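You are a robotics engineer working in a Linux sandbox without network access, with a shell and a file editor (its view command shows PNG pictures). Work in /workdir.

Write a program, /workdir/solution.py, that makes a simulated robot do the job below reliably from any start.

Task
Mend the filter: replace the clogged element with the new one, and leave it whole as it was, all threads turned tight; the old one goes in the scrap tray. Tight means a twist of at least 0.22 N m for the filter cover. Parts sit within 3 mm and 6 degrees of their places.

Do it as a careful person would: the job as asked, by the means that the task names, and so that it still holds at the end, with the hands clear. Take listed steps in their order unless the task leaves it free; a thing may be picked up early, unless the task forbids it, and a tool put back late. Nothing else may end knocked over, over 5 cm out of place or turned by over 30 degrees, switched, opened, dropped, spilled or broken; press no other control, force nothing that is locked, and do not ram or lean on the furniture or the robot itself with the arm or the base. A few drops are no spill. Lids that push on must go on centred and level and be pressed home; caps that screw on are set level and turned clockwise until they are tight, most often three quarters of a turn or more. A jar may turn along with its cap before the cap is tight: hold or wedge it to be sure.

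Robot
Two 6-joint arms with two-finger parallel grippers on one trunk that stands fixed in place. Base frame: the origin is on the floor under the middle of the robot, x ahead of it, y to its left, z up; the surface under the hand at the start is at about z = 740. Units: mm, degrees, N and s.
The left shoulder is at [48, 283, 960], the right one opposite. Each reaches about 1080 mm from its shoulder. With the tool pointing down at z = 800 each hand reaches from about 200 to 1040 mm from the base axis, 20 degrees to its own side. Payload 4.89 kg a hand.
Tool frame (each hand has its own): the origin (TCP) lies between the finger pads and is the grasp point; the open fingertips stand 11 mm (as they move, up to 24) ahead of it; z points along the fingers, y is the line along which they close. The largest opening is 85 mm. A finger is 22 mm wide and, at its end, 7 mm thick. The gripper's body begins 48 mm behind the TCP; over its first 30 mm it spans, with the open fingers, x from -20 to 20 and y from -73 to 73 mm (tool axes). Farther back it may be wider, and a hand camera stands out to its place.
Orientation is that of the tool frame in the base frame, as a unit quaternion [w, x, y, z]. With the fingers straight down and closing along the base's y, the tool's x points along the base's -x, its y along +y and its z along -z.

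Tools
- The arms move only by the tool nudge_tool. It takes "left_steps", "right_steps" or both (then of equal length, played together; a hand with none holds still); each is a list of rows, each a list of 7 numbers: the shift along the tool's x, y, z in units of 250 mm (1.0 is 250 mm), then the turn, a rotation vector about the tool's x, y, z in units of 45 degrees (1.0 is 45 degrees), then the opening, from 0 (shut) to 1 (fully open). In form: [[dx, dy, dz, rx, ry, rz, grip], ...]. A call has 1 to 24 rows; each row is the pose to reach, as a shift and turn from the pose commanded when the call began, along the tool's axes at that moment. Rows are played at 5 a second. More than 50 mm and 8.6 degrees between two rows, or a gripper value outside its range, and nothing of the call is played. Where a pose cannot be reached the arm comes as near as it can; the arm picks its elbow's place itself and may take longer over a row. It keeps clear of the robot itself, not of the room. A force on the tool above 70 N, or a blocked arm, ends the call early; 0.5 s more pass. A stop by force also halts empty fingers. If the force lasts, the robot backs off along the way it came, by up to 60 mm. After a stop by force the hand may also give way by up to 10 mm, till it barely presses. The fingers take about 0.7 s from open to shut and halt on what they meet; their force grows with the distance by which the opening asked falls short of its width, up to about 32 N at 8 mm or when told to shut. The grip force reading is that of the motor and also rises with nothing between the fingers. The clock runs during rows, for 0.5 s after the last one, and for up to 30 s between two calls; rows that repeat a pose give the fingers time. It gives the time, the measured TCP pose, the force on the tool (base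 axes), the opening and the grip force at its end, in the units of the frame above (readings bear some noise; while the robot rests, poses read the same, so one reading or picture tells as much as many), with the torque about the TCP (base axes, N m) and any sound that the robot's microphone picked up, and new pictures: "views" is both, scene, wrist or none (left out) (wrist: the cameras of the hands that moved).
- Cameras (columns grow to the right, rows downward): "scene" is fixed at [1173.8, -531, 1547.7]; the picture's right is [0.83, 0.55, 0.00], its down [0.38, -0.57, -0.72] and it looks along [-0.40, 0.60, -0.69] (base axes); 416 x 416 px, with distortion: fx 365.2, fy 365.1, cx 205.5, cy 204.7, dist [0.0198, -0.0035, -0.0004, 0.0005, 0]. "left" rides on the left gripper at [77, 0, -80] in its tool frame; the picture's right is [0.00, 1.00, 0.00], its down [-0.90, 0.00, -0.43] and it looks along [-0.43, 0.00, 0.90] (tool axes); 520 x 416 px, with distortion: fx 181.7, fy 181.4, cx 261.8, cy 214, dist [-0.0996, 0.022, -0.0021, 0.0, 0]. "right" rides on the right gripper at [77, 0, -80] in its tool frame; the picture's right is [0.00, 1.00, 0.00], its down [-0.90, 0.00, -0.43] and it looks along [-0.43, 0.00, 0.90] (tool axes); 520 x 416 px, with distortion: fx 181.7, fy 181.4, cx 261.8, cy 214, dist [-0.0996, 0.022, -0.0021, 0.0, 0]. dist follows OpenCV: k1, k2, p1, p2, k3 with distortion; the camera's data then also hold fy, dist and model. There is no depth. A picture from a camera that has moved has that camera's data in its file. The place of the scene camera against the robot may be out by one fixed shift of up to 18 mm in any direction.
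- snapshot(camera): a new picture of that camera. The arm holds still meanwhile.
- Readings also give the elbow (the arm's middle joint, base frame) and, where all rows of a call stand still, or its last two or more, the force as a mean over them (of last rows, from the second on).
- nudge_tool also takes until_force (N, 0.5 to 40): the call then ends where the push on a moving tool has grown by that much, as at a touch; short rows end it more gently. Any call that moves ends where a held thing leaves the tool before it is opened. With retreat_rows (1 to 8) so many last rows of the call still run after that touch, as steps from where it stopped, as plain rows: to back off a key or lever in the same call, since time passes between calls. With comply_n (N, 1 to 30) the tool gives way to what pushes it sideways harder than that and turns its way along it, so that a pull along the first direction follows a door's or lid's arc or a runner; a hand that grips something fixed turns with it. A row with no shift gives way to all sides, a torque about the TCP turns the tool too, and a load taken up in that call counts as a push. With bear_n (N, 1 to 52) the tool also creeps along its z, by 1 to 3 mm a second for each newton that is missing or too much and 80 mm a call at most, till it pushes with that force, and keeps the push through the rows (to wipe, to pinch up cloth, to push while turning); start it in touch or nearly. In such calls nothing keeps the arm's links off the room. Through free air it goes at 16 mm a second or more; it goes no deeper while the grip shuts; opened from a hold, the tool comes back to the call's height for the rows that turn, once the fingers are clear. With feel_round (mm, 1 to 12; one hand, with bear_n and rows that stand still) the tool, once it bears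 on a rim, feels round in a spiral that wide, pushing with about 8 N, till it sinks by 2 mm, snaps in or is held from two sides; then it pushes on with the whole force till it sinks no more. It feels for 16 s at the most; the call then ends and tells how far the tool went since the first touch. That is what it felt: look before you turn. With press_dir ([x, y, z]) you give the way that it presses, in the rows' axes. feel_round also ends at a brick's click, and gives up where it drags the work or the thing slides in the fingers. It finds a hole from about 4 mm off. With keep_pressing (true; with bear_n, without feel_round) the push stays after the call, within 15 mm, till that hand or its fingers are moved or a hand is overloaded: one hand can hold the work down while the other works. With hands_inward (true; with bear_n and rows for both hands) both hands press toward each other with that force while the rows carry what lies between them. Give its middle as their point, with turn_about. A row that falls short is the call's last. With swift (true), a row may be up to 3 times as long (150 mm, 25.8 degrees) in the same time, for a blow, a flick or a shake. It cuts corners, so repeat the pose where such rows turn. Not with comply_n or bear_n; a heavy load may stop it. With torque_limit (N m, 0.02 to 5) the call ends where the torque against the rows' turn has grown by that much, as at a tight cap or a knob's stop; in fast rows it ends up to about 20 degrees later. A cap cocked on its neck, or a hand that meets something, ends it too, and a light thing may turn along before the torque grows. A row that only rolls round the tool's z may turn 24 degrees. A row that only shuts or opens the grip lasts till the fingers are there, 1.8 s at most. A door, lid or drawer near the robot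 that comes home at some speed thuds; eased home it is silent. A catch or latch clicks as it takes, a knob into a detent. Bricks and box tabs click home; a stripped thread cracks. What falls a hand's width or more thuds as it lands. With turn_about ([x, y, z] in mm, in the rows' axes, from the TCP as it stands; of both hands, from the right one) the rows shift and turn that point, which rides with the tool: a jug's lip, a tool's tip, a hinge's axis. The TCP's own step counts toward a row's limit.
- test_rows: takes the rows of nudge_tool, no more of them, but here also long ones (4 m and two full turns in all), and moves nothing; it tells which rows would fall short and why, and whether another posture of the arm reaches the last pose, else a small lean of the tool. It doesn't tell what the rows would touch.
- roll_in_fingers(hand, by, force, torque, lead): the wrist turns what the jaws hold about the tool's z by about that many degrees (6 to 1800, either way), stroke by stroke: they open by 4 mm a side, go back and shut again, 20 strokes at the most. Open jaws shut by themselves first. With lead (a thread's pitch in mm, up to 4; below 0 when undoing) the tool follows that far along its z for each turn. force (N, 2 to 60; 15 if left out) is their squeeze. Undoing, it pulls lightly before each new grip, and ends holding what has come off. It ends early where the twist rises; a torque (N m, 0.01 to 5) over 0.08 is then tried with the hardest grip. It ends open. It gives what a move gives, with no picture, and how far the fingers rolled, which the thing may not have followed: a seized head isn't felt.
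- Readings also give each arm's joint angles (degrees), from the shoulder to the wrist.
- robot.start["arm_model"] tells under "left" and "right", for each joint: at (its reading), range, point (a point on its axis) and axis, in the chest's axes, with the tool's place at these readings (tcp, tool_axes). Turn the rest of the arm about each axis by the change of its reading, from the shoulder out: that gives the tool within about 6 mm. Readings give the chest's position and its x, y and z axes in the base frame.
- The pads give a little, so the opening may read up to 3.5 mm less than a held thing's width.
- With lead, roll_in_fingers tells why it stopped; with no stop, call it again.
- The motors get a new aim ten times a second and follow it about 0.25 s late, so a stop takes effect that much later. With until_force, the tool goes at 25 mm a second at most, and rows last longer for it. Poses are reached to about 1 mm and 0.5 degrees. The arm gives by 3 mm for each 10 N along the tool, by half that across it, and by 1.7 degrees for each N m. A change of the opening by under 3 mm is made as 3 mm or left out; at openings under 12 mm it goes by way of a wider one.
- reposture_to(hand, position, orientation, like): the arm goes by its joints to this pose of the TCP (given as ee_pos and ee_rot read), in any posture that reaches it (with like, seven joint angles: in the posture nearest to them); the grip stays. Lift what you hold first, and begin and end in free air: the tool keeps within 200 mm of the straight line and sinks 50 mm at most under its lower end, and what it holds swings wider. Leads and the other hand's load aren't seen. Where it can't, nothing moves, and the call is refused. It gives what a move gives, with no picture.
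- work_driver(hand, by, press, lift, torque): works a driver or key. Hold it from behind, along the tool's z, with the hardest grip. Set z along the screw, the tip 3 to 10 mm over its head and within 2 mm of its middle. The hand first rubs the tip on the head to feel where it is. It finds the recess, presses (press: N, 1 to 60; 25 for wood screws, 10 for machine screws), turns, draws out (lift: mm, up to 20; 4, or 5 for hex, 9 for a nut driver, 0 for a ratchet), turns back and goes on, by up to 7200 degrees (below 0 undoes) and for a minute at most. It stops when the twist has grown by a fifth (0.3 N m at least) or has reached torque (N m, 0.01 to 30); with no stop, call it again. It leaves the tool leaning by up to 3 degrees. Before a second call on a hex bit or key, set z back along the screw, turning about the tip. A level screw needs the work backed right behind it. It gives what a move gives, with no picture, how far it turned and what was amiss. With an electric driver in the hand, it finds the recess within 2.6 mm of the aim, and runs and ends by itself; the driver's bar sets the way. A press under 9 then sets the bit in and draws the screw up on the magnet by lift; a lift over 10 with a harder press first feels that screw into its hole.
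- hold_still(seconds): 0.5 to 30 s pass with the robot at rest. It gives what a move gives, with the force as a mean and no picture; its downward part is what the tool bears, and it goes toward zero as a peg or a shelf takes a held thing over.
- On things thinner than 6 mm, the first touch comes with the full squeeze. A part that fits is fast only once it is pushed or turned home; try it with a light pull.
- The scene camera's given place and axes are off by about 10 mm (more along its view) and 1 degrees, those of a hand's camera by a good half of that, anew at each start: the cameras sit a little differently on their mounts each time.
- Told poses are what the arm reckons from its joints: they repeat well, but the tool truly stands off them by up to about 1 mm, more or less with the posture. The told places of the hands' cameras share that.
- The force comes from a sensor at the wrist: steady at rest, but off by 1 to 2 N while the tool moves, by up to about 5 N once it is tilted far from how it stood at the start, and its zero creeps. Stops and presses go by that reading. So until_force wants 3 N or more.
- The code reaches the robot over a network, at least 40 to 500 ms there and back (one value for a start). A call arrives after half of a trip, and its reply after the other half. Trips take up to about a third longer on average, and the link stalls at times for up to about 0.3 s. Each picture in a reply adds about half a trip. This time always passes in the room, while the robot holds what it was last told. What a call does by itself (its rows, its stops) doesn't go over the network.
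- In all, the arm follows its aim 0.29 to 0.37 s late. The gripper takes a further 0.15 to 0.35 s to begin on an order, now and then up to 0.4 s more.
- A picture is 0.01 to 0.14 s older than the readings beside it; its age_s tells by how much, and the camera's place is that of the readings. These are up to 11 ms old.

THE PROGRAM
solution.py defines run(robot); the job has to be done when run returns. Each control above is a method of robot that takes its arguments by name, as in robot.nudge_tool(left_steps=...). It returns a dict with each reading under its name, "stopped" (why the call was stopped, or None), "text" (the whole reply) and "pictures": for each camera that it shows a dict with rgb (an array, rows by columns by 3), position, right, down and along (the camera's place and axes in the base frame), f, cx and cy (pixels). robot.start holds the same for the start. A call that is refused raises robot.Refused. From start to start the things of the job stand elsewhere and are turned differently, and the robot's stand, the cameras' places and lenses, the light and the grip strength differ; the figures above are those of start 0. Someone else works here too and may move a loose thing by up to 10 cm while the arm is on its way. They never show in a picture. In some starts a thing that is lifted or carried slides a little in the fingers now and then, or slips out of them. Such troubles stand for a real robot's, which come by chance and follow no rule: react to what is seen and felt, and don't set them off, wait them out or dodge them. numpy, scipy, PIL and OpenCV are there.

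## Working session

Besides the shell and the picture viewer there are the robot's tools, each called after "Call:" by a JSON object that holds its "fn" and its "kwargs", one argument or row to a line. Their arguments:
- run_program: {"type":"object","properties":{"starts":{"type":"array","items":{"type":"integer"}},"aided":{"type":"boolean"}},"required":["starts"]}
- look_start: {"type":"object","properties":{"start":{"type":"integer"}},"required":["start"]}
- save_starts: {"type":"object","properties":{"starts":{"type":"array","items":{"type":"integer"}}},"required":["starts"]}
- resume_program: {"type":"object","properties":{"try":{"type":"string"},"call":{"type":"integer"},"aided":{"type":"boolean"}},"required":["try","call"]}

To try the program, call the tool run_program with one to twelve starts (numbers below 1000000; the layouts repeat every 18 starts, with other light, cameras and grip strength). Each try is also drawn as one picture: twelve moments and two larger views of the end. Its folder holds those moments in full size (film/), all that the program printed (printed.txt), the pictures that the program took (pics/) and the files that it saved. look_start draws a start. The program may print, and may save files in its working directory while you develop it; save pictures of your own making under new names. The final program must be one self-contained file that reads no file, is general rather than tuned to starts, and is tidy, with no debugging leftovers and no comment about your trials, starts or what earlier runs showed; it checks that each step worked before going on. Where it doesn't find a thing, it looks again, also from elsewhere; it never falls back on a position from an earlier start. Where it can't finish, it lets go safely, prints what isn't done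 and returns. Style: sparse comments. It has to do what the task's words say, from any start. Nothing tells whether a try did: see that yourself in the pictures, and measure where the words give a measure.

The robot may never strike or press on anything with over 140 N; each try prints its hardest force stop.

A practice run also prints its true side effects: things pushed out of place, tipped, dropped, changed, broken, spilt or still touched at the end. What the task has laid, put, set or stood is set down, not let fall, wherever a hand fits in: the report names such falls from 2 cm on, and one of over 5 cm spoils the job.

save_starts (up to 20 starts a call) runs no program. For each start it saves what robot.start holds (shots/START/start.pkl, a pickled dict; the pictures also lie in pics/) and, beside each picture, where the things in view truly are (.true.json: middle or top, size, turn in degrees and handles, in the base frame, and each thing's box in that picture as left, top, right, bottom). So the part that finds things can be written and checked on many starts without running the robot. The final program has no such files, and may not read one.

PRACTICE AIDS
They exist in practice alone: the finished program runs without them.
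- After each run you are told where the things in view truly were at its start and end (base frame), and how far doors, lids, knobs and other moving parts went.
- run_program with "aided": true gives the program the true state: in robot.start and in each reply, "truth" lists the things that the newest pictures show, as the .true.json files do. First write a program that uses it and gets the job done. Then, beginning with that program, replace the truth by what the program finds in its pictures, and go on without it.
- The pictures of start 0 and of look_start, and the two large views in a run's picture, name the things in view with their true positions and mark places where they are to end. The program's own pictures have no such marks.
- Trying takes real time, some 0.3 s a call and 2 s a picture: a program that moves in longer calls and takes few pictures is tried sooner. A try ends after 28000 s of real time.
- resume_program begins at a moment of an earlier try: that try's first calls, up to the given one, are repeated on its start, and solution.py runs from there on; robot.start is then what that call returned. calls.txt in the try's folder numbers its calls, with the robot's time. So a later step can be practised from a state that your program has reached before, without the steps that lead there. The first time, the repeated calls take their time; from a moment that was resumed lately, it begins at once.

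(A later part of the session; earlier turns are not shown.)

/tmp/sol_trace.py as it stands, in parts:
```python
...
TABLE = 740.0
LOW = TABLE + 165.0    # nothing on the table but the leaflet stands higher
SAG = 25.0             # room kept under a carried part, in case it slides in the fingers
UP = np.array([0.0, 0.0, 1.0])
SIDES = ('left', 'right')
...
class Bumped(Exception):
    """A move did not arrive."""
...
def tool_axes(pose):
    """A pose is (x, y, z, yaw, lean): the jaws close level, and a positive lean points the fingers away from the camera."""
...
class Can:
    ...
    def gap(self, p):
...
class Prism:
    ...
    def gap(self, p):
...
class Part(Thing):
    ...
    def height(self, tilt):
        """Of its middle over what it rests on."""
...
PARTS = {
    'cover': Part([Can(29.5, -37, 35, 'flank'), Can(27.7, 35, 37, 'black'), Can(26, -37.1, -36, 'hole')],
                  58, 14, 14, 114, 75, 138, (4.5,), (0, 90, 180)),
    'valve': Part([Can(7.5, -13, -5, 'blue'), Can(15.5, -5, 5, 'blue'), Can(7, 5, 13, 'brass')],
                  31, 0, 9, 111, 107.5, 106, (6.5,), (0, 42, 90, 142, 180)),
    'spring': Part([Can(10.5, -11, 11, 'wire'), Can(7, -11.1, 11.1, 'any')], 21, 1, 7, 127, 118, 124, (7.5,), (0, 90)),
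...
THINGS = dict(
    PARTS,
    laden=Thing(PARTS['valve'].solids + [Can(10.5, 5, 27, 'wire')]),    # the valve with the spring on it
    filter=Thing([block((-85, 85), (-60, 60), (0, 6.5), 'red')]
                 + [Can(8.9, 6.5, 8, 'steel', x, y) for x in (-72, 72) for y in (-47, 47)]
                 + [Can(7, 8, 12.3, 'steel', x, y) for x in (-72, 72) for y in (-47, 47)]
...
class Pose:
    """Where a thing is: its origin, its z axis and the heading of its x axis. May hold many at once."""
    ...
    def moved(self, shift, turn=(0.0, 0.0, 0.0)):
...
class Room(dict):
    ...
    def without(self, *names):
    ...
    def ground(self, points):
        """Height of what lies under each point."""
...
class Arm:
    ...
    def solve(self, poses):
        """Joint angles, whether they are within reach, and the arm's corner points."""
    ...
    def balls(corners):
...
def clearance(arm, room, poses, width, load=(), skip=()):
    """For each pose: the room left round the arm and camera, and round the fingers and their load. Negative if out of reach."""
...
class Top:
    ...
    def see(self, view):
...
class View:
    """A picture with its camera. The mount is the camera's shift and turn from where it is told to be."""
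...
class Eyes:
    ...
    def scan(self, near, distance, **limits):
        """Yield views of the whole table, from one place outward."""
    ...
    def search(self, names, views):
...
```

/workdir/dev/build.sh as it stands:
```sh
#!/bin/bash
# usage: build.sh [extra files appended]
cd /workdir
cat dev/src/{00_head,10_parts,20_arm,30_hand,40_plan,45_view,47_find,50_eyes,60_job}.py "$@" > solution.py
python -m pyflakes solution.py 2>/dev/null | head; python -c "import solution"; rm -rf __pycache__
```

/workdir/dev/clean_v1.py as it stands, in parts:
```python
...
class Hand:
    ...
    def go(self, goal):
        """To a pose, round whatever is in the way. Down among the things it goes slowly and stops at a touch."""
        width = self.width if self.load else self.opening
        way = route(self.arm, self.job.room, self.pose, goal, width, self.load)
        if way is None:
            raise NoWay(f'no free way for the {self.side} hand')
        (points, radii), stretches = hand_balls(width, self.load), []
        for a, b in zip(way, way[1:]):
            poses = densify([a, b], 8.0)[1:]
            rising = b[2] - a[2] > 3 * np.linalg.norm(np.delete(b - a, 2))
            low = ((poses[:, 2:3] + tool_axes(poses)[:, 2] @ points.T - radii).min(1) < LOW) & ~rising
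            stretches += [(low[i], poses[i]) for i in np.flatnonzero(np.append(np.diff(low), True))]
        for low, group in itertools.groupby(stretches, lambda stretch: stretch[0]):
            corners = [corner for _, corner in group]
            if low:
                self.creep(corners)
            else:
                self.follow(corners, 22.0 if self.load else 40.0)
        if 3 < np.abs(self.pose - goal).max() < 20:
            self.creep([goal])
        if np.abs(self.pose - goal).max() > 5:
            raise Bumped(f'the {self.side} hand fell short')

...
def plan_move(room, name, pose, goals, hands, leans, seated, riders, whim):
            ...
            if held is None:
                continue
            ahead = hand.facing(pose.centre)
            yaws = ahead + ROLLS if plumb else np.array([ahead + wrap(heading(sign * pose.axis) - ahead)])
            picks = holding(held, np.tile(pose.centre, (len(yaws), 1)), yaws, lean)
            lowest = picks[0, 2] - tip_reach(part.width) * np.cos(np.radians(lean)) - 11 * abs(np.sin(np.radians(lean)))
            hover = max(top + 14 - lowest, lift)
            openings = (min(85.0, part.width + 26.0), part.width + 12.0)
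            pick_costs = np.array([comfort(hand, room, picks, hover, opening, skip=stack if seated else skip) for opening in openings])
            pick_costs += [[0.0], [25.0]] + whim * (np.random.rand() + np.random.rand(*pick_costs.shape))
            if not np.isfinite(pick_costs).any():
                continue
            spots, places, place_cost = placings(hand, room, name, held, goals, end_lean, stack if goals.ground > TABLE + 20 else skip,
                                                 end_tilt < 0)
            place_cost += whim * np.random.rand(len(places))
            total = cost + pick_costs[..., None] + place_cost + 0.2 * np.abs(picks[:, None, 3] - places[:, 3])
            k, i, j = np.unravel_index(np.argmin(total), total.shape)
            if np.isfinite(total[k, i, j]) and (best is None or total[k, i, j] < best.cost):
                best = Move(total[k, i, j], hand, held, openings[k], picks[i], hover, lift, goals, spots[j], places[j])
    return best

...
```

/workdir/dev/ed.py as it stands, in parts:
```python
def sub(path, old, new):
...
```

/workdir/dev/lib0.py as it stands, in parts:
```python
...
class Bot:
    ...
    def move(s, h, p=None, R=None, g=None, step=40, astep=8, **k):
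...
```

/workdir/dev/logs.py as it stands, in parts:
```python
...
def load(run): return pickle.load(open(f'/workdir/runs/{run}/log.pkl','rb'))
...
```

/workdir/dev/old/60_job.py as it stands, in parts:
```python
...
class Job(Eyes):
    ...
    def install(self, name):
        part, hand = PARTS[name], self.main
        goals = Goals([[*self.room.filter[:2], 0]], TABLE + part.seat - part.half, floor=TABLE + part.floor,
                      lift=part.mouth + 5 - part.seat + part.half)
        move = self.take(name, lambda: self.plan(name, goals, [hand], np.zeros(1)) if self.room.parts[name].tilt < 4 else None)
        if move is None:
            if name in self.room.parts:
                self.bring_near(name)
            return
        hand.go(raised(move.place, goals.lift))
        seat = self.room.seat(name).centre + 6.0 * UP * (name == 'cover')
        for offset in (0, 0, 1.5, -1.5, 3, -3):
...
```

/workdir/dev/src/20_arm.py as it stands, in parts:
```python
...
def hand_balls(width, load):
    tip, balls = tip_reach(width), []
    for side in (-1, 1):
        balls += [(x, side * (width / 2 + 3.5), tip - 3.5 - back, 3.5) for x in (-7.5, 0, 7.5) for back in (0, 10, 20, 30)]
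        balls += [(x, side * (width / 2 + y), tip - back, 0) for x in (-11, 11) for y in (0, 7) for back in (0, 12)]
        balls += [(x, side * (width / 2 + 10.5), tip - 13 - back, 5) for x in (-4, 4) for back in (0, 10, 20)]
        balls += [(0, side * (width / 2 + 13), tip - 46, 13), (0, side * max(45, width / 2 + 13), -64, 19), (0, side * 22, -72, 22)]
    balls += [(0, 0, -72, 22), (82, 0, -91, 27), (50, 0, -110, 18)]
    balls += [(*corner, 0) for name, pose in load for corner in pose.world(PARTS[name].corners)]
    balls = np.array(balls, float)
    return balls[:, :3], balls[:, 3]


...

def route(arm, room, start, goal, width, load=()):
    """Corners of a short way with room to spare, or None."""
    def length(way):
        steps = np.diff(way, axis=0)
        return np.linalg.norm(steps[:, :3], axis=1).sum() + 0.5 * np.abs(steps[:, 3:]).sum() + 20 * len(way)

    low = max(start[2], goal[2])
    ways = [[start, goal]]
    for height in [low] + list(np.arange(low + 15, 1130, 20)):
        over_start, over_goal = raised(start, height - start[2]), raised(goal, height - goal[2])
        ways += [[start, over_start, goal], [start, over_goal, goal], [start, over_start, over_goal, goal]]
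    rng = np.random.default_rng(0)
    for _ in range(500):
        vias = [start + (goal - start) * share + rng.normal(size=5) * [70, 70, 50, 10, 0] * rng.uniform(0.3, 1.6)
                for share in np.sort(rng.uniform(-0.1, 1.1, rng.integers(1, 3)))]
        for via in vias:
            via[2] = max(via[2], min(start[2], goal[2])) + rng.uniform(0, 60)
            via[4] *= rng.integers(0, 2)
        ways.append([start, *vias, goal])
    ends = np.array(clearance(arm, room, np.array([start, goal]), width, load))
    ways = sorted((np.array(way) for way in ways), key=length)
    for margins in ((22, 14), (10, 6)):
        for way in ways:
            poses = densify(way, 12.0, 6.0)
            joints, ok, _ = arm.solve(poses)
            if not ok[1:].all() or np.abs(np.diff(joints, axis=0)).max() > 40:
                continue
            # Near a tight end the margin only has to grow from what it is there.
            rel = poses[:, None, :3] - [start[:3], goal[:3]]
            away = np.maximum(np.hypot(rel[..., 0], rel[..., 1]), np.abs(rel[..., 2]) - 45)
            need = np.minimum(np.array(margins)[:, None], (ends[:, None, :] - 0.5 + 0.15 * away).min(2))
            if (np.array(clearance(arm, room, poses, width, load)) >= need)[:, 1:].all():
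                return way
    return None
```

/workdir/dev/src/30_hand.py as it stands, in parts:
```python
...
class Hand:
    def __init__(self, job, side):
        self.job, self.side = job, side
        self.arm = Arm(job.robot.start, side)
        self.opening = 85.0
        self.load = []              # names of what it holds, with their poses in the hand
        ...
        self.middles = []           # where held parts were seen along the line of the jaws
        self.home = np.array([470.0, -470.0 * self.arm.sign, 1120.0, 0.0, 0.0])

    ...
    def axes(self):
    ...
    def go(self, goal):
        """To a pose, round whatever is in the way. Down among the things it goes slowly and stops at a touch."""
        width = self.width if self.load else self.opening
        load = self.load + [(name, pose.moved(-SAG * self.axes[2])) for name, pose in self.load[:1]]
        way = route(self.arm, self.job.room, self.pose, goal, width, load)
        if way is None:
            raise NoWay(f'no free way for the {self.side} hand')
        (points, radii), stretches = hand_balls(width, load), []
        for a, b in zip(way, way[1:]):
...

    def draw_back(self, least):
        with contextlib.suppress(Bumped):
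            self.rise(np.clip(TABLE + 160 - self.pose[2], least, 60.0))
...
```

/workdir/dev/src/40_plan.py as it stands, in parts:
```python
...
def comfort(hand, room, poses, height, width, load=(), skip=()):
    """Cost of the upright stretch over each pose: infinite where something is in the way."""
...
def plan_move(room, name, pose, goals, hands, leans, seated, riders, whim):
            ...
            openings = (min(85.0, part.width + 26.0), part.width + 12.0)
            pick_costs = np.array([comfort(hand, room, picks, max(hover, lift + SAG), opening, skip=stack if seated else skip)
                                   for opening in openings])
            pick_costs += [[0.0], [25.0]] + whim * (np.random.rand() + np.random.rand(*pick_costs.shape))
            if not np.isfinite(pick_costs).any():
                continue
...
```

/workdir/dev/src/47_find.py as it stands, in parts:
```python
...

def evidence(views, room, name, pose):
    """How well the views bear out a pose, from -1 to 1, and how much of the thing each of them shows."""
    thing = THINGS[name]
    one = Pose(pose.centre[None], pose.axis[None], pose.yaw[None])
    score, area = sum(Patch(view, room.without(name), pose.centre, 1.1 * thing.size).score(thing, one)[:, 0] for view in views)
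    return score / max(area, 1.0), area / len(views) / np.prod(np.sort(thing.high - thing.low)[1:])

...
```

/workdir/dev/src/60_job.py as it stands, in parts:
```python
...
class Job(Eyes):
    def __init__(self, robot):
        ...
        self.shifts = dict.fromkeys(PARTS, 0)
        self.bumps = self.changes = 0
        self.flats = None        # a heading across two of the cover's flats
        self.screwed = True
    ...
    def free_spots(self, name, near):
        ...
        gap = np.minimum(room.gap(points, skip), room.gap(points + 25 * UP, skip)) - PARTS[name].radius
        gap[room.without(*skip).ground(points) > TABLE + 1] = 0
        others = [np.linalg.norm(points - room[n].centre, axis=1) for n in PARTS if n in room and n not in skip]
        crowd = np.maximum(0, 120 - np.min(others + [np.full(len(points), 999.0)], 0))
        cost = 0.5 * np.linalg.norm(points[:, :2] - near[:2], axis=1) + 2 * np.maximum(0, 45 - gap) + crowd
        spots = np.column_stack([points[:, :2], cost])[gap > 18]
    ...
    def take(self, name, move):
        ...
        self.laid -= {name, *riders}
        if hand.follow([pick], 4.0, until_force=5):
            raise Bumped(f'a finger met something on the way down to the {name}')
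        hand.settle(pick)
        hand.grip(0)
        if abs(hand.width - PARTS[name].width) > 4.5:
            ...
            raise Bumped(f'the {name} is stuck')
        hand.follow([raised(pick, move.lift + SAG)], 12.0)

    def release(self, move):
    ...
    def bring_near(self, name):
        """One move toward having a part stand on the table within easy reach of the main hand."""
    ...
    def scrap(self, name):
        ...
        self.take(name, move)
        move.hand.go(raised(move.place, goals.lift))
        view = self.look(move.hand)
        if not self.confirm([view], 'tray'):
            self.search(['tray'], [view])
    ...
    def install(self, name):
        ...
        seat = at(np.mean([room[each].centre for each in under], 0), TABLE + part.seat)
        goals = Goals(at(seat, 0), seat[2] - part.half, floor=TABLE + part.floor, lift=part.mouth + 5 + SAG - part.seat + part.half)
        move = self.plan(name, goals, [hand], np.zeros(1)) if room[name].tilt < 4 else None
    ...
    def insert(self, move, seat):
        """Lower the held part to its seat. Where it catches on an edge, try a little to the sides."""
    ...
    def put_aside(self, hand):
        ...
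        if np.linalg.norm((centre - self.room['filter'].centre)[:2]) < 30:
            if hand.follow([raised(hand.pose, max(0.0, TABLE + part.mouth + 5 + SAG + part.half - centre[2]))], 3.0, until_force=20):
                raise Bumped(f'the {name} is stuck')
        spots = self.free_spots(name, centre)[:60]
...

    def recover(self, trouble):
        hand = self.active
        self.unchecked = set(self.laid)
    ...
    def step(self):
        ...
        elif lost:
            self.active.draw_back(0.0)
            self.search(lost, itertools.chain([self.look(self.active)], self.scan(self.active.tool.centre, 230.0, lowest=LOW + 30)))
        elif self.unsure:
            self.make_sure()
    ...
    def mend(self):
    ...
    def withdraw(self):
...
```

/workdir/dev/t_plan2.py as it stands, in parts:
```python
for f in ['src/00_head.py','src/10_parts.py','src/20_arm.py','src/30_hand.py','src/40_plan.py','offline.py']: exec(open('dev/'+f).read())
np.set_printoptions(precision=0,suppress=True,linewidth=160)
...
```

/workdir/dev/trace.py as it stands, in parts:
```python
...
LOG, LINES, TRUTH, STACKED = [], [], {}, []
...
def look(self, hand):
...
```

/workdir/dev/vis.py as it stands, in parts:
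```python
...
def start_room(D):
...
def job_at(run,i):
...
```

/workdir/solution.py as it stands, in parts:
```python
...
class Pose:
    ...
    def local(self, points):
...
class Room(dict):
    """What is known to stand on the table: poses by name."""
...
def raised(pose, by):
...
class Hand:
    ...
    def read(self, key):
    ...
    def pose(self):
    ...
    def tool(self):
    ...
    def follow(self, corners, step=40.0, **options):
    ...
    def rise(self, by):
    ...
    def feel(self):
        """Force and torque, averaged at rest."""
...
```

View /tmp/a.png

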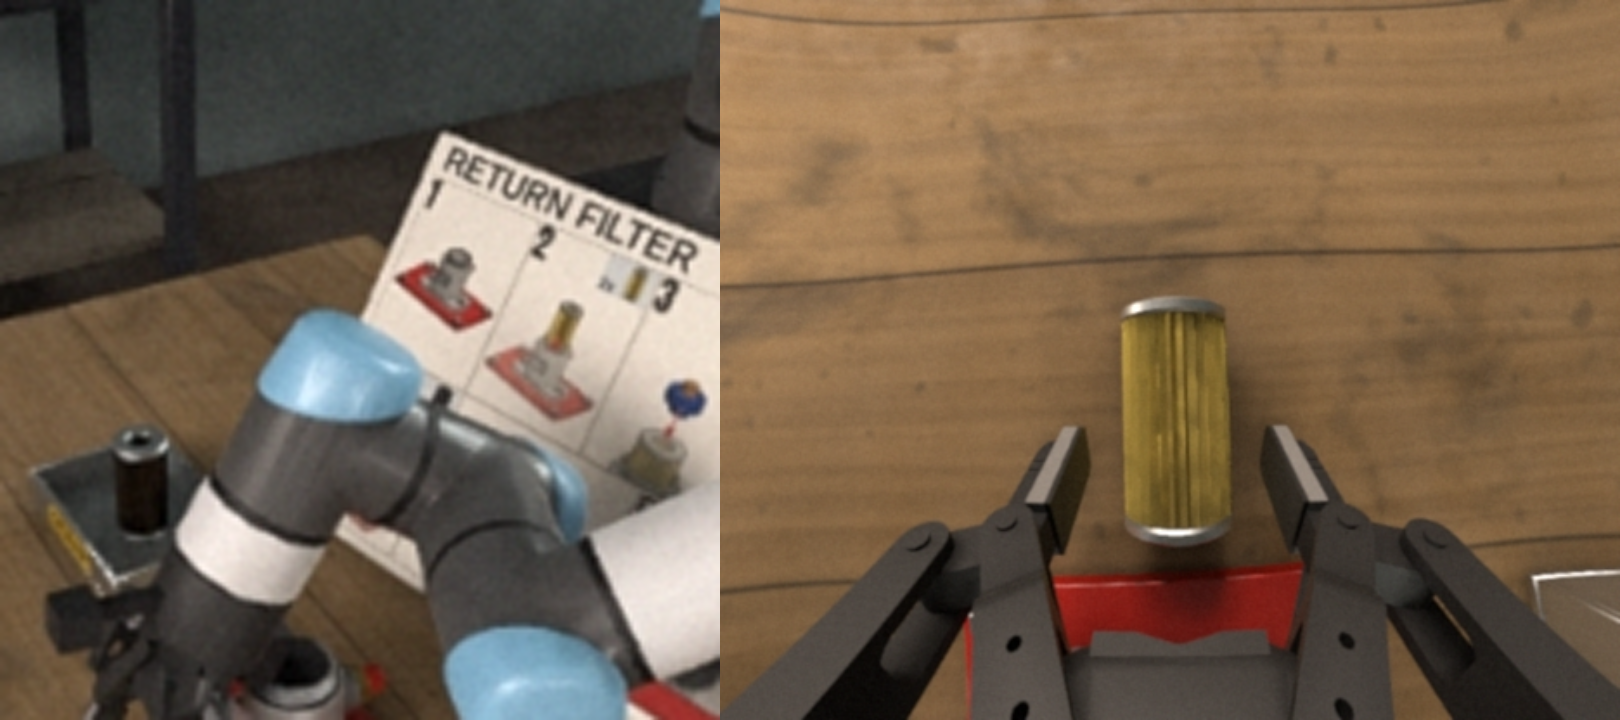

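```bash
cd /workdir; dev/build.sh; cat >> solution.py <<'E'


def run(robot):
    class J: pass
    job = J(); job.robot = robot; job.reply = robot.start; job.room = Room()
    hand = Hand.__new__(Hand); hand.job, hand.side, hand.load, hand.opening = job, 'left', [], 65.0
    class A: sign = -1.0
    hand.arm = A()
    p0 = hand.pose.copy(); p0[3:] = [-182, -30]
    np.set_printoptions(precision=2, suppress=True)
    for dx, dy, lean in ((0, 0, -30), (-8, 0, -30), (-16, 0, -30), (-30, 0, -30), (3, 0, -30), (-8, 12, -30), (-8, -12, -30), (20, 0, -45), (0, 0, -45), (30, 0, -55)):
        p = p0 + [dx, dy, 0, 0, 0]; p[4] = lean
        hand.follow([raised(hand.pose, 860 - hand.pose[2]), raised(p, 860 - p[2])], 12.0)
        f0, t0 = hand.feel()
        s = hand.follow([raised(p, 768 - p[2])], 3.0, until_force=5)
        f, t = hand.feel()
        print(dx, dy, lean, s, hand.pose, 'F', f - f0, 'T', t - t0, 'rim', hand.tool.local(np.array([795., -40, 821.5])), hand.tool.local(np.array([800., -40, 811])))
    hand.rise(60)
E
```

```text
(no output)
```

Call:
{"fn": "resume_program", "kwargs": {
  "try": "041_start123",
  "call": 255,
  "aided": true
}}

```text
start 123: the program crashed; ended at 687 s after 47 calls; force stops 0; side effects: none; picture: runs/043_start123/film.png
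truly, at the start (base frame, mm): new element middle [906.0, -53.0, 780.0], turned 119.0 degrees; filter cover middle [770.0, -40.0, 848.0], turned 90.0 degrees; scrap tray top [760.0, -290.0, 744.0], turned 92.0 degrees; leaflet middle [502.0, -90.0, 873.0], turned 103.0 degrees; scrap tray middle [760.0, -290.0, 756.0], turned 92.0 degrees; wipes carton middle [430.0, 430.0, 795.0], turned 84.0 degrees
truly, at the end (base frame, mm): new element middle [900.0, -48.0, 759.0], turned 90.0 degrees; bypass valve middle [649.0, 20.0, 753.0], turned 98.0 degrees; hold-down spring middle [649.0, 20.0, 769.0], turned 98.0 degrees; filter cover middle [741.0, 140.0, 777.0], turned 12.0 degrees; clogged element middle [756.0, -290.0, 784.0], turned 87.0 degrees; scrap tray top [760.0, -290.0, 744.0], turned 92.0 degrees; scrap tray middle [760.0, -290.0, 756.0], turned 92.0 degrees; leaflet middle [502.0, -90.0, 873.0], turned 103.0 degrees
0 0 -30 True [ 879.5   -48.5   776.4  -181.72  -29.9 ] F [ 0.6  -0.34  1.23] T [0.03 0.19 0.03] rim [-50.98  -6.   -81.31] [-51.88  -6.11 -69.72]
-8 0 -30 True [ 871.8   -49.1   776.7  -181.81  -30.13] F [-0.46  0.97  1.26] T [-0.12  0.03 -0.07] rim [-44.14  -6.64 -77.43] [-45.08  -6.82 -65.84]
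-16 0 -30 True [ 862.8   -48.9   774.7  -182.33  -29.54] F [-0.51  0.29  0.53] T [-0.01  0.   -0.02] rim [-36.19  -6.19 -74.28] [-37.02  -6.37 -62.68]
-30 0 -30 True [ 849.    -48.7   776.6  -182.25  -30.02] F [-0.29 -0.23  0.13] T [-0.02 -0.02  0.  ] rim [-24.56  -6.58 -66.04] [-25.48  -6.77 -54.45]
3 0 -30 True [ 882.7   -48.4   773.5  -182.25  -29.55] F [1.24 0.22 0.84] T [0.01 0.1  0.04] rim [-52.85  -4.95 -85.13] [-53.69  -5.15 -73.54]
-8 12 -30 True [ 871.5   -37.2   776.9  -181.73  -30.27] F [ 0.04 -0.43  1.18] T [0.04 0.04 0.03] rim [-43.51   5.17 -77.  ] [-44.48   4.97 -65.42]
-8 -12 -30 True [ 872.    -61.1   776.2  -181.78  -29.91] F [0.94 0.   0.54] T [ 0.03  0.11 -0.01] rim [-44.7  -18.7  -77.97] [-45.6  -18.85 -66.37]
20 0 -45 True [ 899.9   -48.7   790.3  -182.34  -44.57] F [0.17 0.02 1.33] T [0.01 0.1  0.  ] rim [-52.99  -4.61 -96.04] [-56.79  -4.89 -85.06]
0 0 -45 True [ 879.    -49.2   801.2  -181.9   -45.18] F [0.09 0.72 0.72] T [-0.03  0.08 -0.02] rim [-44.97  -6.48 -74.08] [-48.9   -6.67 -63.14]
Traceback (most recent call last):
  File "solution.py", line 1866, in run
    s = hand.follow([raised(p, 768 - p[2])], 3.0, until_force=5)
  File "solution.py", line 520, in follow
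    if self.play(np.vstack([lead_in, rows])[:24], **options):
       ~~~~~~~~~^^^^^^^^^^^^^^^^^^^^^^^^^^^^^^^^^^^^^^^^^^^^
  File "solution.py", line 506, in play
    raise Bumped(stop)
<run_path>.Bumped: stopped in row 21 (left hand): the arm was blocked (forearm on something outside); the commanded pose is now the measured one
```

```bash
cd /workdir; cp /tmp/sol_trace.py solution.py; cd dev; cat > t_e.py <<'E'
from vis import *
D=load('041_start123')
i=[k for k,e in enumerate(D['log']) if abs(e['t']-555)<2][0]
J,D=job_at('041_start123',i); R=J.room; h=J.hands[0]
print(R['leaflet'].centre,R['leaflet'].yaw, 'carton' in R)
T=start_room(D); print(T['leaflet'].centre,T['leaflet'].yaw)
P=np.array([[879.5,-48.5,776.4,-181.72,-29.9],[871.8,-49.1,776.7,-181.81,-30.13],[862.8,-48.9,774.7,-182.33,-29.54],[849,-48.7,776.6,-182.25,-30.02],[882.7,-48.4,773.5,-182.25,-29.55],[871.5,-37.2,776.9,-181.73,-30.27],[872,-61.1,776.2,-181.78,-29.91],[899.9,-48.7,790.3,-182.34,-44.57],[879,-49.2,801.2,-181.9,-45.18],[878.7,-50.2,769.6,-182,-30]])
j,ok,c=h.arm.solve(P); links,rad=h.arm.balls(c)
for k in range(len(P)):
    s=''
    for n in R:
        g=THINGS[n].gap(R[n].local(links[k]))-rad
        if g.min()<45: s+=f' {n} {g.min():.0f} ball{g.argmin()}'
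    print(j[k], s, 'table', (links[k,:,2]-rad-TABLE).min().round(), clearance(h.arm,R,P[k],65.))
print([x[0] for x in c])
E
python t_e.py
```

```text
[594.31 -65.39 740.  ] 102.79454778048053 True
[596.03 -68.29 740.  ] 103.0
[  24.44   67.68   49.98  145.6   101.1  -160.05]  leaflet 39 ball5 filter 17 ball39 table 90.0 (array([16.74]), array([11.95]))
[  24.71   66.68   52.19  147.01  101.26 -159.93]  leaflet 42 ball3 filter 13 ball39 table 90.0 (array([13.13]), array([12.82]))
[  24.83   65.68   54.32  147.64  100.88 -160.18]  leaflet 39 ball4 filter 9 ball39 table 88.0 (array([9.]), array([12.24]))
[  25.29   63.88   58.13  150.02  101.29 -159.78]  filter 8 ball39 table 90.0 (array([6.72]), array([3.72]))
[  24.24   68.3    48.95  144.99  100.64 -160.64]  leaflet 34 ball5 filter 17 ball39 table 87.0 (array([16.63]), array([11.78]))
[  23.99   65.68   54.41  148.47  101.01 -160.53]  leaflet 39 ball4 filter 13 ball39 table 90.0 (array([12.81]), array([0.96]))
[  25.44   67.78   49.76  145.33  101.54 -159.2 ]  leaflet 40 ball5 filter 15 ball39 table 90.0 (array([14.55]), array([2.63]))
[  25.09   69.76   52.89  164.91  105.75 -163.37]  leaflet 25 ball5 filter 13 ball39 cover 39 ball26 table 87.0 (array([13.02]), array([13.28]))
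[  25.91   66.6    58.36  167.55  106.77 -162.57]  leaflet 43 ball3 filter 16 ball39 table 97.0 (array([15.66]), array([19.34]))
[  24.54   68.24   49.98  146.29  101.05 -160.23]  leaflet 35 ball5 filter 11 ball39 table 83.0 (array([10.53]), array([13.66]))
[array([ 181.76,  213.02, 1040.69]), array([ 360.72,  131.69, 1121.38]), array([ 414.92,  250.93, 1121.38]), array([730.98, 107.29, 939.42]), array([678.44,  -8.32, 939.42]), array([758.87, -44.88, 986.28]), array([824.69, -46.85, 871.76])]
```

```bash
cd /workdir; dev/build.sh; cat >> solution.py <<'E'


def run(robot):
    class J: pass
    job = J(); job.robot = robot; job.reply = robot.start; job.room = Room()
    hand = Hand.__new__(Hand); hand.job, hand.side, hand.load, hand.opening = job, 'left', [], 65.0
    class A: sign = -1.0
    hand.arm = A()
    p0 = hand.pose.copy(); p0[3:] = [-182, -30]
    np.set_printoptions(precision=2, suppress=True)
    hand.follow([raised(p0, 14)], 4.0)
    f0, t0 = hand.feel()
    for z in (785, 781, 779, 777, 775, 773, 771, 769):
        try:
            hand.follow([raised(p0, z - p0[2])], 1.0)
        except Bumped as e:
            print(e)
        f, t = hand.feel()
        print(z, hand.pose, 'F', f - f0, 'T', t - t0, hand.read('joint angles'))
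        if np.linalg.norm(f - f0) > 20: break
    for cam in ('scene', 'right'):
        cv2.imwrite(f'my_{cam}.png', robot.snapshot(camera=cam)['pictures'][cam]['rgb'][:, :, ::-1])
    hand.rise(30)
E
```

```text
(no output)
```

Call:
{"fn": "resume_program", "kwargs": {
  "try": "041_start123",
  "call": 255,
  "aided": true
}}

```text
start 123: the program ran to its end; ended at 590 s after 21 calls; force stops 0; side effects: none; picture: runs/044_start123/film.png
truly, at the start (base frame, mm): new element middle [906.0, -53.0, 780.0], turned 119.0 degrees; filter cover middle [770.0, -40.0, 848.0], turned 90.0 degrees; scrap tray top [760.0, -290.0, 744.0], turned 92.0 degrees; leaflet middle [502.0, -90.0, 873.0], turned 103.0 degrees; scrap tray middle [760.0, -290.0, 756.0], turned 92.0 degrees; wipes carton middle [430.0, 430.0, 795.0], turned 84.0 degrees
truly, at the end (base frame, mm): new element middle [900.0, -50.0, 760.0], turned 89.0 degrees; bypass valve middle [649.0, 20.0, 753.0], turned 98.0 degrees; hold-down spring middle [649.0, 20.0, 769.0], turned 98.0 degrees; filter cover middle [740.0, 141.0, 777.0], turned 12.0 degrees; clogged element middle [756.0, -290.0, 784.0], turned 87.0 degrees; scrap tray top [760.0, -290.0, 744.0], turned 92.0 degrees; scrap tray middle [760.0, -290.0, 756.0], turned 92.0 degrees; leaflet middle [502.0, -90.0, 873.0], turned 103.0 degrees
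785 [ 879.8   -49.1   785.3  -181.84  -30.38] F [-1.06  0.56  0.14] T [-0.1  -0.13 -0.04] [  24.5   67.     0.    50.3  145.7  101.2 -160.1]
781 [ 879.2   -48.7   780.6  -181.77  -30.12] F [-1.02  0.31  0.33] T [-0.08 -0.14 -0.04] [  24.6   67.4    0.    50.   145.4  101.7 -160.2]
779 [ 879.9   -49.3   779.7  -182.25  -29.91] F [-0.92  0.36  0.96] T [-0.1  -0.06 -0.03] [  24.4   67.5    0.    49.9  145.4  100.8 -160.6]
777 [ 879.1   -48.8   776.5  -181.78  -29.91] F [-0.48  0.56  0.94] T [-0.11 -0.01 -0.06] [  24.5   67.6    0.    50.1  145.6  101.1 -160.1]
775 [ 879.4   -49.3   775.8  -182.11  -29.65] F [ 0.17 -0.65  2.57] T [0.   0.19 0.06] [  24.4   67.8    0.    49.7  145.2  100.8 -160.4]
773 [ 879.2   -49.3   775.4  -182.    -29.32] F [ 0.47 -0.22  5.94] T [0.06 0.52 0.03] [  24.4   67.8    0.    49.6  144.8  100.7 -160.3]
771 [ 879.3   -49.1   775.5  -182.    -29.43] F [-2.22 -0.15 14.51] T [0.17 1.15 0.  ] [  24.4   67.9    0.    49.5  144.8  100.8 -160.2]
769 [ 878.7   -48.9   774.8  -181.89  -28.85] F [-3.4   1.17 22.79] T [ 0.26  1.76 -0.06] [  24.3   67.9    0.    49.2  144.1  100.6 -160.1]
```

```bash
cd /workdir/dev; python - <<'E'
from ed import *
# hand model
sub('src/20_arm.py', """    balls += [(0, 0, -72, 22), (82, 0, -91, 27), (50, 0, -110, 18)]
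""", """    balls += [(0, 0, -72, 22), (82, 0, -91, 27), (50, 0, -110, 18), (-42, 0, -96, 16), (-36, 22, -96, 16), (-36, -22, -96, 16)]
""")
# route with a sagging load
sub('src/20_arm.py', """def route(arm, room, start, goal, width, load=()):
    \"\"\"Corners of a short way with room to spare, or None.\"\"\"
    def length(way):
        steps = np.diff(way, axis=0)
        return np.linalg.norm(steps[:, :3], axis=1).sum() + 0.5 * np.abs(steps[:, 3:]).sum() + 20 * len(way)
""", """def route(arm, room, start, goal, width, load=()):
    \"\"\"Corners of a short way with room to spare, or None.\"\"\"
    def length(way):
        steps = np.diff(way, axis=0)
        return np.linalg.norm(steps[:, :3], axis=1).sum() + 0.5 * np.abs(steps[:, 3:]).sum() + 20 * len(way)

    def rooms(poses):
        sagging = clearance(arm, room, poses, width, slid)[1] if load else np.full(len(poses), 99.0)
        return np.array([*clearance(arm, room, poses, width, load), sagging])

    slid = [(name, pose.moved(-SAG * tool_axes(start)[2])) for name, pose in load[:1]]""")
sub('src/20_arm.py', """    ends = np.array(clearance(arm, room, np.array([start, goal]), width, load))
""", """    ends = rooms(np.array([start, goal]))
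    ends[ends < -90] = 0
""")
sub('src/20_arm.py', """    for margins in ((22, 14), (10, 6)):
""", """    for margins in [(22, 14, 3)] * bool(load) + [(22, 14, -99), (10, 6, -99)]:
""")
sub('src/20_arm.py', """            if (np.array(clearance(arm, room, poses, width, load)) >= need)[:, 1:].all():
""", """            if (rooms(poses) >= need)[:, 1:].all():
""")
sub('src/30_hand.py', """        load = self.load + [(name, pose.moved(-SAG * self.axes[2])) for name, pose in self.load[:1]]
        way = route(self.arm, self.job.room, self.pose, goal, width, load)
        if way is None:
""", """        way = route(self.arm, self.job.room, self.pose, goal, width, self.load)
        if way is None and not self.load:
            legs = [route(self.arm, self.job.room, *ends, width) for ends in ((self.pose, self.home), (self.home, goal))]
            way = None if any(leg is None for leg in legs) else np.vstack([legs[0], legs[1][1:]])
        if way is None:
""")
sub('src/30_hand.py', """hand_balls(width, load), []""", """hand_balls(width, self.load), []""")
sub('src/30_hand.py', """    def draw_back(self, least):
""", """    def well_over(self, pose):
        \"\"\"The pose, raised by as much room for a slide as the arm has to spare.\"\"\"
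        poses = np.array([raised(pose, by) for by in np.arange(SAG + 3)])
        free = clearance(self.arm, self.job.room, poses, self.width)[0] > 6
        return poses[max(0, np.argmin(np.append(free, False)) - 3)]

    def draw_back(self, least):
""")
sub('src/40_plan.py', """            pick_costs = np.array([comfort(hand, room, picks, max(hover, lift + SAG), opening, skip=stack if seated else skip)
                                   for opening in openings])
            pick_costs += [[0.0], [25.0]] + whim * (np.random.rand() + np.random.rand(*pick_costs.shape))
""", """            pick_costs = np.array([comfort(hand, room, picks, hover, opening, skip=stack if seated else skip) for opening in openings])
            pick_costs += [[0.0], [25.0]] + whim * (np.random.rand() + np.random.rand(*pick_costs.shape))
            failures = sum((np.abs(picks - pick) < [10, 10, 10, 8, 4]).all(1) for pick in hand.bad_picks)
            pick_costs += np.where(failures > 1, np.inf, 200.0 * failures)
""")
sub('src/30_hand.py', """        self.home = np""", """        self.bad_picks = []         # poses that it did not get down to
        self.home = np""")
sub('src/60_job.py', """        if hand.follow([pick], 4.0, until_force=5):
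            raise Bumped(f'a finger met something on the way down to the {name}')
""", """        if hand.follow([pick], 4.0, until_force=5):
            hand.bad_picks.append(pick)
            raise Bumped(f'the hand met something on the way down to the {name}')
""")
sub('src/60_job.py', """        hand.follow([raised(pick, move.lift + SAG)], 12.0)
""", """        hand.follow([hand.well_over(raised(pick, move.lift))], 12.0)
""")
sub('src/60_job.py', """lift=part.mouth + 5 + SAG - part.seat + part.half)""", """lift=part.mouth + 5 - part.seat + part.half)""")
sub('src/60_job.py', """        hand.go(raised(move.place, goals.lift))
        self.insert(move, seat)
""", """        hand.go(hand.well_over(raised(move.place, goals.lift)))
        self.insert(move, seat)
""")
sub('src/60_job.py', """            if hand.follow([raised(hand.pose, max(0.0, TABLE + part.mouth + 5 + SAG + part.half - centre[2]))], 3.0, until_force=20):
""", """            clear = hand.well_over(raised(hand.pose, TABLE + part.mouth + 5 + part.half - centre[2]))
            if clear[2] > hand.pose[2] and hand.follow([clear], 3.0, until_force=20):
""")
# impossible poses
sub('src/47_find.py', """    thing = THINGS[name]
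    one = Pose(""", """    thing = THINGS[name]
    if name in PARTS and sunk(room, thing, pose):
        return -1.0, 0.0
    one = Pose(""")
sub('src/47_find.py', """def evidence(views""", """def sunk(room, part, pose):
    \"\"\"Whether a part would be in the table or in the leaflet.\"\"\"
    in_leaflet = 'leaflet' in room and THINGS['leaflet'].gap(room['leaflet'].local(pose.centre[None]))[0] < 0
    return in_leaflet or pose.centre[2] < TABLE + part.height(pose.tilt) - 6


def evidence(views""")
# a part hidden by the cover
sub('src/60_job.py', """        gap[room.without(*skip).ground(points) > TABLE + 1] = 0
""", """        gap[room.without(*skip).ground(points) > TABLE + 1] = 0
        if name in room and room[name].tilt < 4:
            gap[np.linalg.norm((points - room[name].centre)[:, :2], axis=1) < 70] = 0
""")
sub('src/60_job.py', """            self.active.draw_back(0.0)
            self.search(lost, itertools.chain([self.look(self.active)], self.scan(self.active.tool.centre, 230.0, lowest=LOW + 30)))
""", """            self.find(lost)
""")
sub('src/60_job.py', """    def recover(self, trouble):
""", """    def find(self, lost):
        \"\"\"Look for what is lost. A small part that does not show may be inside the cover, which is then stood up or moved.\"\"\"
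        hand, cover = self.active, self.room.get('cover')
        hand.draw_back(0.0)
        views = itertools.chain([self.look(hand)], self.scan(hand.tool.centre, 230.0, lowest=LOW + 30))
        may_hide = set(lost) <= {'valve', 'spring'} and not self.screwed and self.vain_searches < 2
        try:
            self.search(lost, itertools.islice(views, 9 if may_hide and cover.tilt > 4 else None))
        except Astray:
            if not may_hide:
                raise
            self.vain_searches += cover.tilt <= 4
            if 'cover' in self.room:
                self.bring_near('cover')

    def recover(self, trouble):
""")
sub('src/60_job.py', """        self.bumps = self.changes = 0
""", """        self.bumps = self.changes = self.vain_searches = 0
""")
E
./build.sh dev/trace.py; sed -n '/^def route/,/return None/p' src/20_arm.py
cat > cont.py <<'E'


def run(robot):
    D = pickle.load(open('/workdir/runs/%s/log.pkl' % RUN, 'rb'))
    now = robot.start
    class R:
        start = D['start']
        def __getattr__(s, k): return getattr(robot, k)
    job = Job(R()); job.reply = now
    for h in job.hands: job.top.see(View(D['start']['pictures'][h.side], h.mount, job.top))
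    for e in D['log'][:UPTO + 1]:
        h = job.hands[SIDES.index(e['cam'])]; h.mount[:] = e['mount']
        job.top.see(View(e['pic'], h.mount, job.top))
    e = D['log'][UPTO]
    for n, (c, f, y) in e['room'].items(): job.room[n] = Pose(c, UP, y); job.room[n].frame = f
    job.main = min(job.hands, key=lambda h: np.linalg.norm((h.arm.base - job.room['filter'].centre)[:2]))
    job.active = job.hands[SIDES.index(e['cam'])]
    for h in job.hands: h.opening = 85.0 if h.width > 82 else h.width
    job.flats, job.screwed = 0.0, False
    job.laid = set(LAID); job.unchecked = set(LAID)
    job.get_ready = lambda: None
    try:
        job.mend()
    except Exception as trouble:
        print('FAILED', repr(trouble))
    job.withdraw()
    print('laid', job.laid, [l.split('!!')[1][:60] for l in LINES if '!!' in l][:12])
    open('trace.txt', 'w').write('\n'.join(LINES) + '\n')
    pickle.dump(dict(start=D['start'], log=LOG), open('log.pkl', 'wb'))
E
echo "RUN, UPTO, LAID = '041_start135', 23, ()" > which_cont.py; ./build.sh dev/trace.py dev/cont.py dev/which_cont.py; grep " 28[6-9]\.\| 290\." ../runs/041_start135/calls.txt
```

```text
def route(arm, room, start, goal, width, load=()):
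    """Corners of a short way with room to spare, or None."""
    def length(way):
        steps = np.diff(way, axis=0)
        return np.linalg.norm(steps[:, :3], axis=1).sum() + 0.5 * np.abs(steps[:, 3:]).sum() + 20 * len(way)

    def rooms(poses):
        sagging = clearance(arm, room, poses, width, slid)[1] if load else np.full(len(poses), 99.0)
        return np.array([*clearance(arm, room, poses, width, load), sagging])

    slid = [(name, pose.moved(-SAG * tool_axes(start)[2])) for name, pose in load[:1]]
    low = max(start[2], goal[2])
    ways = [[start, goal]]
    for height in [low] + list(np.arange(low + 15, 1130, 20)):
        over_start, over_goal = raised(start, height - start[2]), raised(goal, height - goal[2])
        ways += [[start, over_start, goal], [start, over_goal, goal], [start, over_start, over_goal, goal]]
    rng = np.random.default_rng(0)
    for _ in range(500):
        vias = [start + (goal - start) * share + rng.normal(size=5) * [70, 70, 50, 10, 0] * rng.uniform(0.3, 1.6)
                for share in np.sort(rng.uniform(-0.1, 1.1, rng.integers(1, 3)))]
        for via in vias:
            via[2] = max(via[2], min(start[2], goal[2])) + rng.uniform(0, 60)
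            via[4] *= rng.integers(0, 2)
        ways.append([start, *vias, goal])
    ends = rooms(np.array([start, goal]))
    ends[ends < -90] = 0
    ways = sorted((np.array(way) for way in ways), key=length)
    for margins in [(22, 14, 3)] * bool(load) + [(22, 14, -99), (10, 6, -99)]:
        for way in ways:
            poses = densify(way, 12.0, 6.0)
            joints, ok, _ = arm.solve(poses)
            if not ok[1:].all() or np.abs(np.diff(joints, axis=0)).max() > 40:
                continue
            # Near a tight end the margin only has to grow from what it is there.
            rel = poses[:, None, :3] - [start[:3], goal[:3]]
            away = np.maximum(np.hypot(rel[..., 0], rel[..., 1]), np.abs(rel[..., 2]) - 45)
            need = np.minimum(np.array(margins)[:, None], (ends[:, None, :] - 0.5 + 0.15 * away).min(2))
            if (rooms(poses) >= need)[:, 1:].all():
                return way
    return None
138 286.9 s hold_still
139 287.0 s snapshot
140 288.3 s nudge_tool
141 289.4 s hold_still
142 289.6 s snapshot
```

```bash
cd /workdir; ls; ls dev dev/src; wc -l dev/src/*; cat dev/build.sh; ls runs | tail
```

```text
dev
pics
runs
shots
solution.py
start0
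dev:
after.sh
aided.py
aided_run.py
build.sh
clean_v1.py
cont.py
drop_run.py
e1.py
e2.py
e3.py
e4.py
e5.py
e6.py
e7.py
e8.py
e9.py
ed.py
lib0.py
logs.py
mont.py
mounts.pkl
offline.py
old
rect.py
src
stress.py
t_111.py
t_a.py
t_acc.py
t_acc2.py
t_arm.py
t_b.py
t_bias.py
t_c.py
t_cal.py
t_coil.py
t_cover.py
t_d.py
t_dims.py
t_e.py
t_f.py
t_far.py
t_fp.py
t_g.py
t_ghost.py
t_h.py
t_leaf.py
t_leaf2.py
t_leaf3.py
t_leaf4.py
t_leaf5.py
t_leaf6.py
t_looks.py
t_lost.py
t_moved.py
t_plan.py
t_plan2.py
t_show.py
t_slide.py
t_slide2.py
t_starts.py
t_survey.py
t_top.py
t_track.py
t_track2.py
t_v.py
t_zoom.py
trace.py
vis.py
which.py
which_cont.py

dev/src:
00_head.py
10_parts.py
20_arm.py
30_hand.py
40_plan.py
45_view.py
47_find.py
50_eyes.py
60_job.py
   73 dev/src/00_head.py
  245 dev/src/10_parts.py
  141 dev/src/20_arm.py
  159 dev/src/30_hand.py
  149 dev/src/40_plan.py
  209 dev/src/45_view.py
  263 dev/src/47_find.py
  195 dev/src/50_eyes.py
  459 dev/src/60_job.py
 1893 total
#!/bin/bash
# usage: build.sh [extra files appended]
cd /workdir
cat dev/src/{00_head,10_parts,20_arm,30_hand,40_plan,45_view,47_find,50_eyes,60_job}.py "$@" > solution.py
python -m pyflakes solution.py 2>/dev/null | head; python -c "import solution"; rm -rf __pycache__
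041_start136
041_start137
041_start138
041_start139
041_start140
041_start141
041_start142
042_start123
043_start123
044_start123
```

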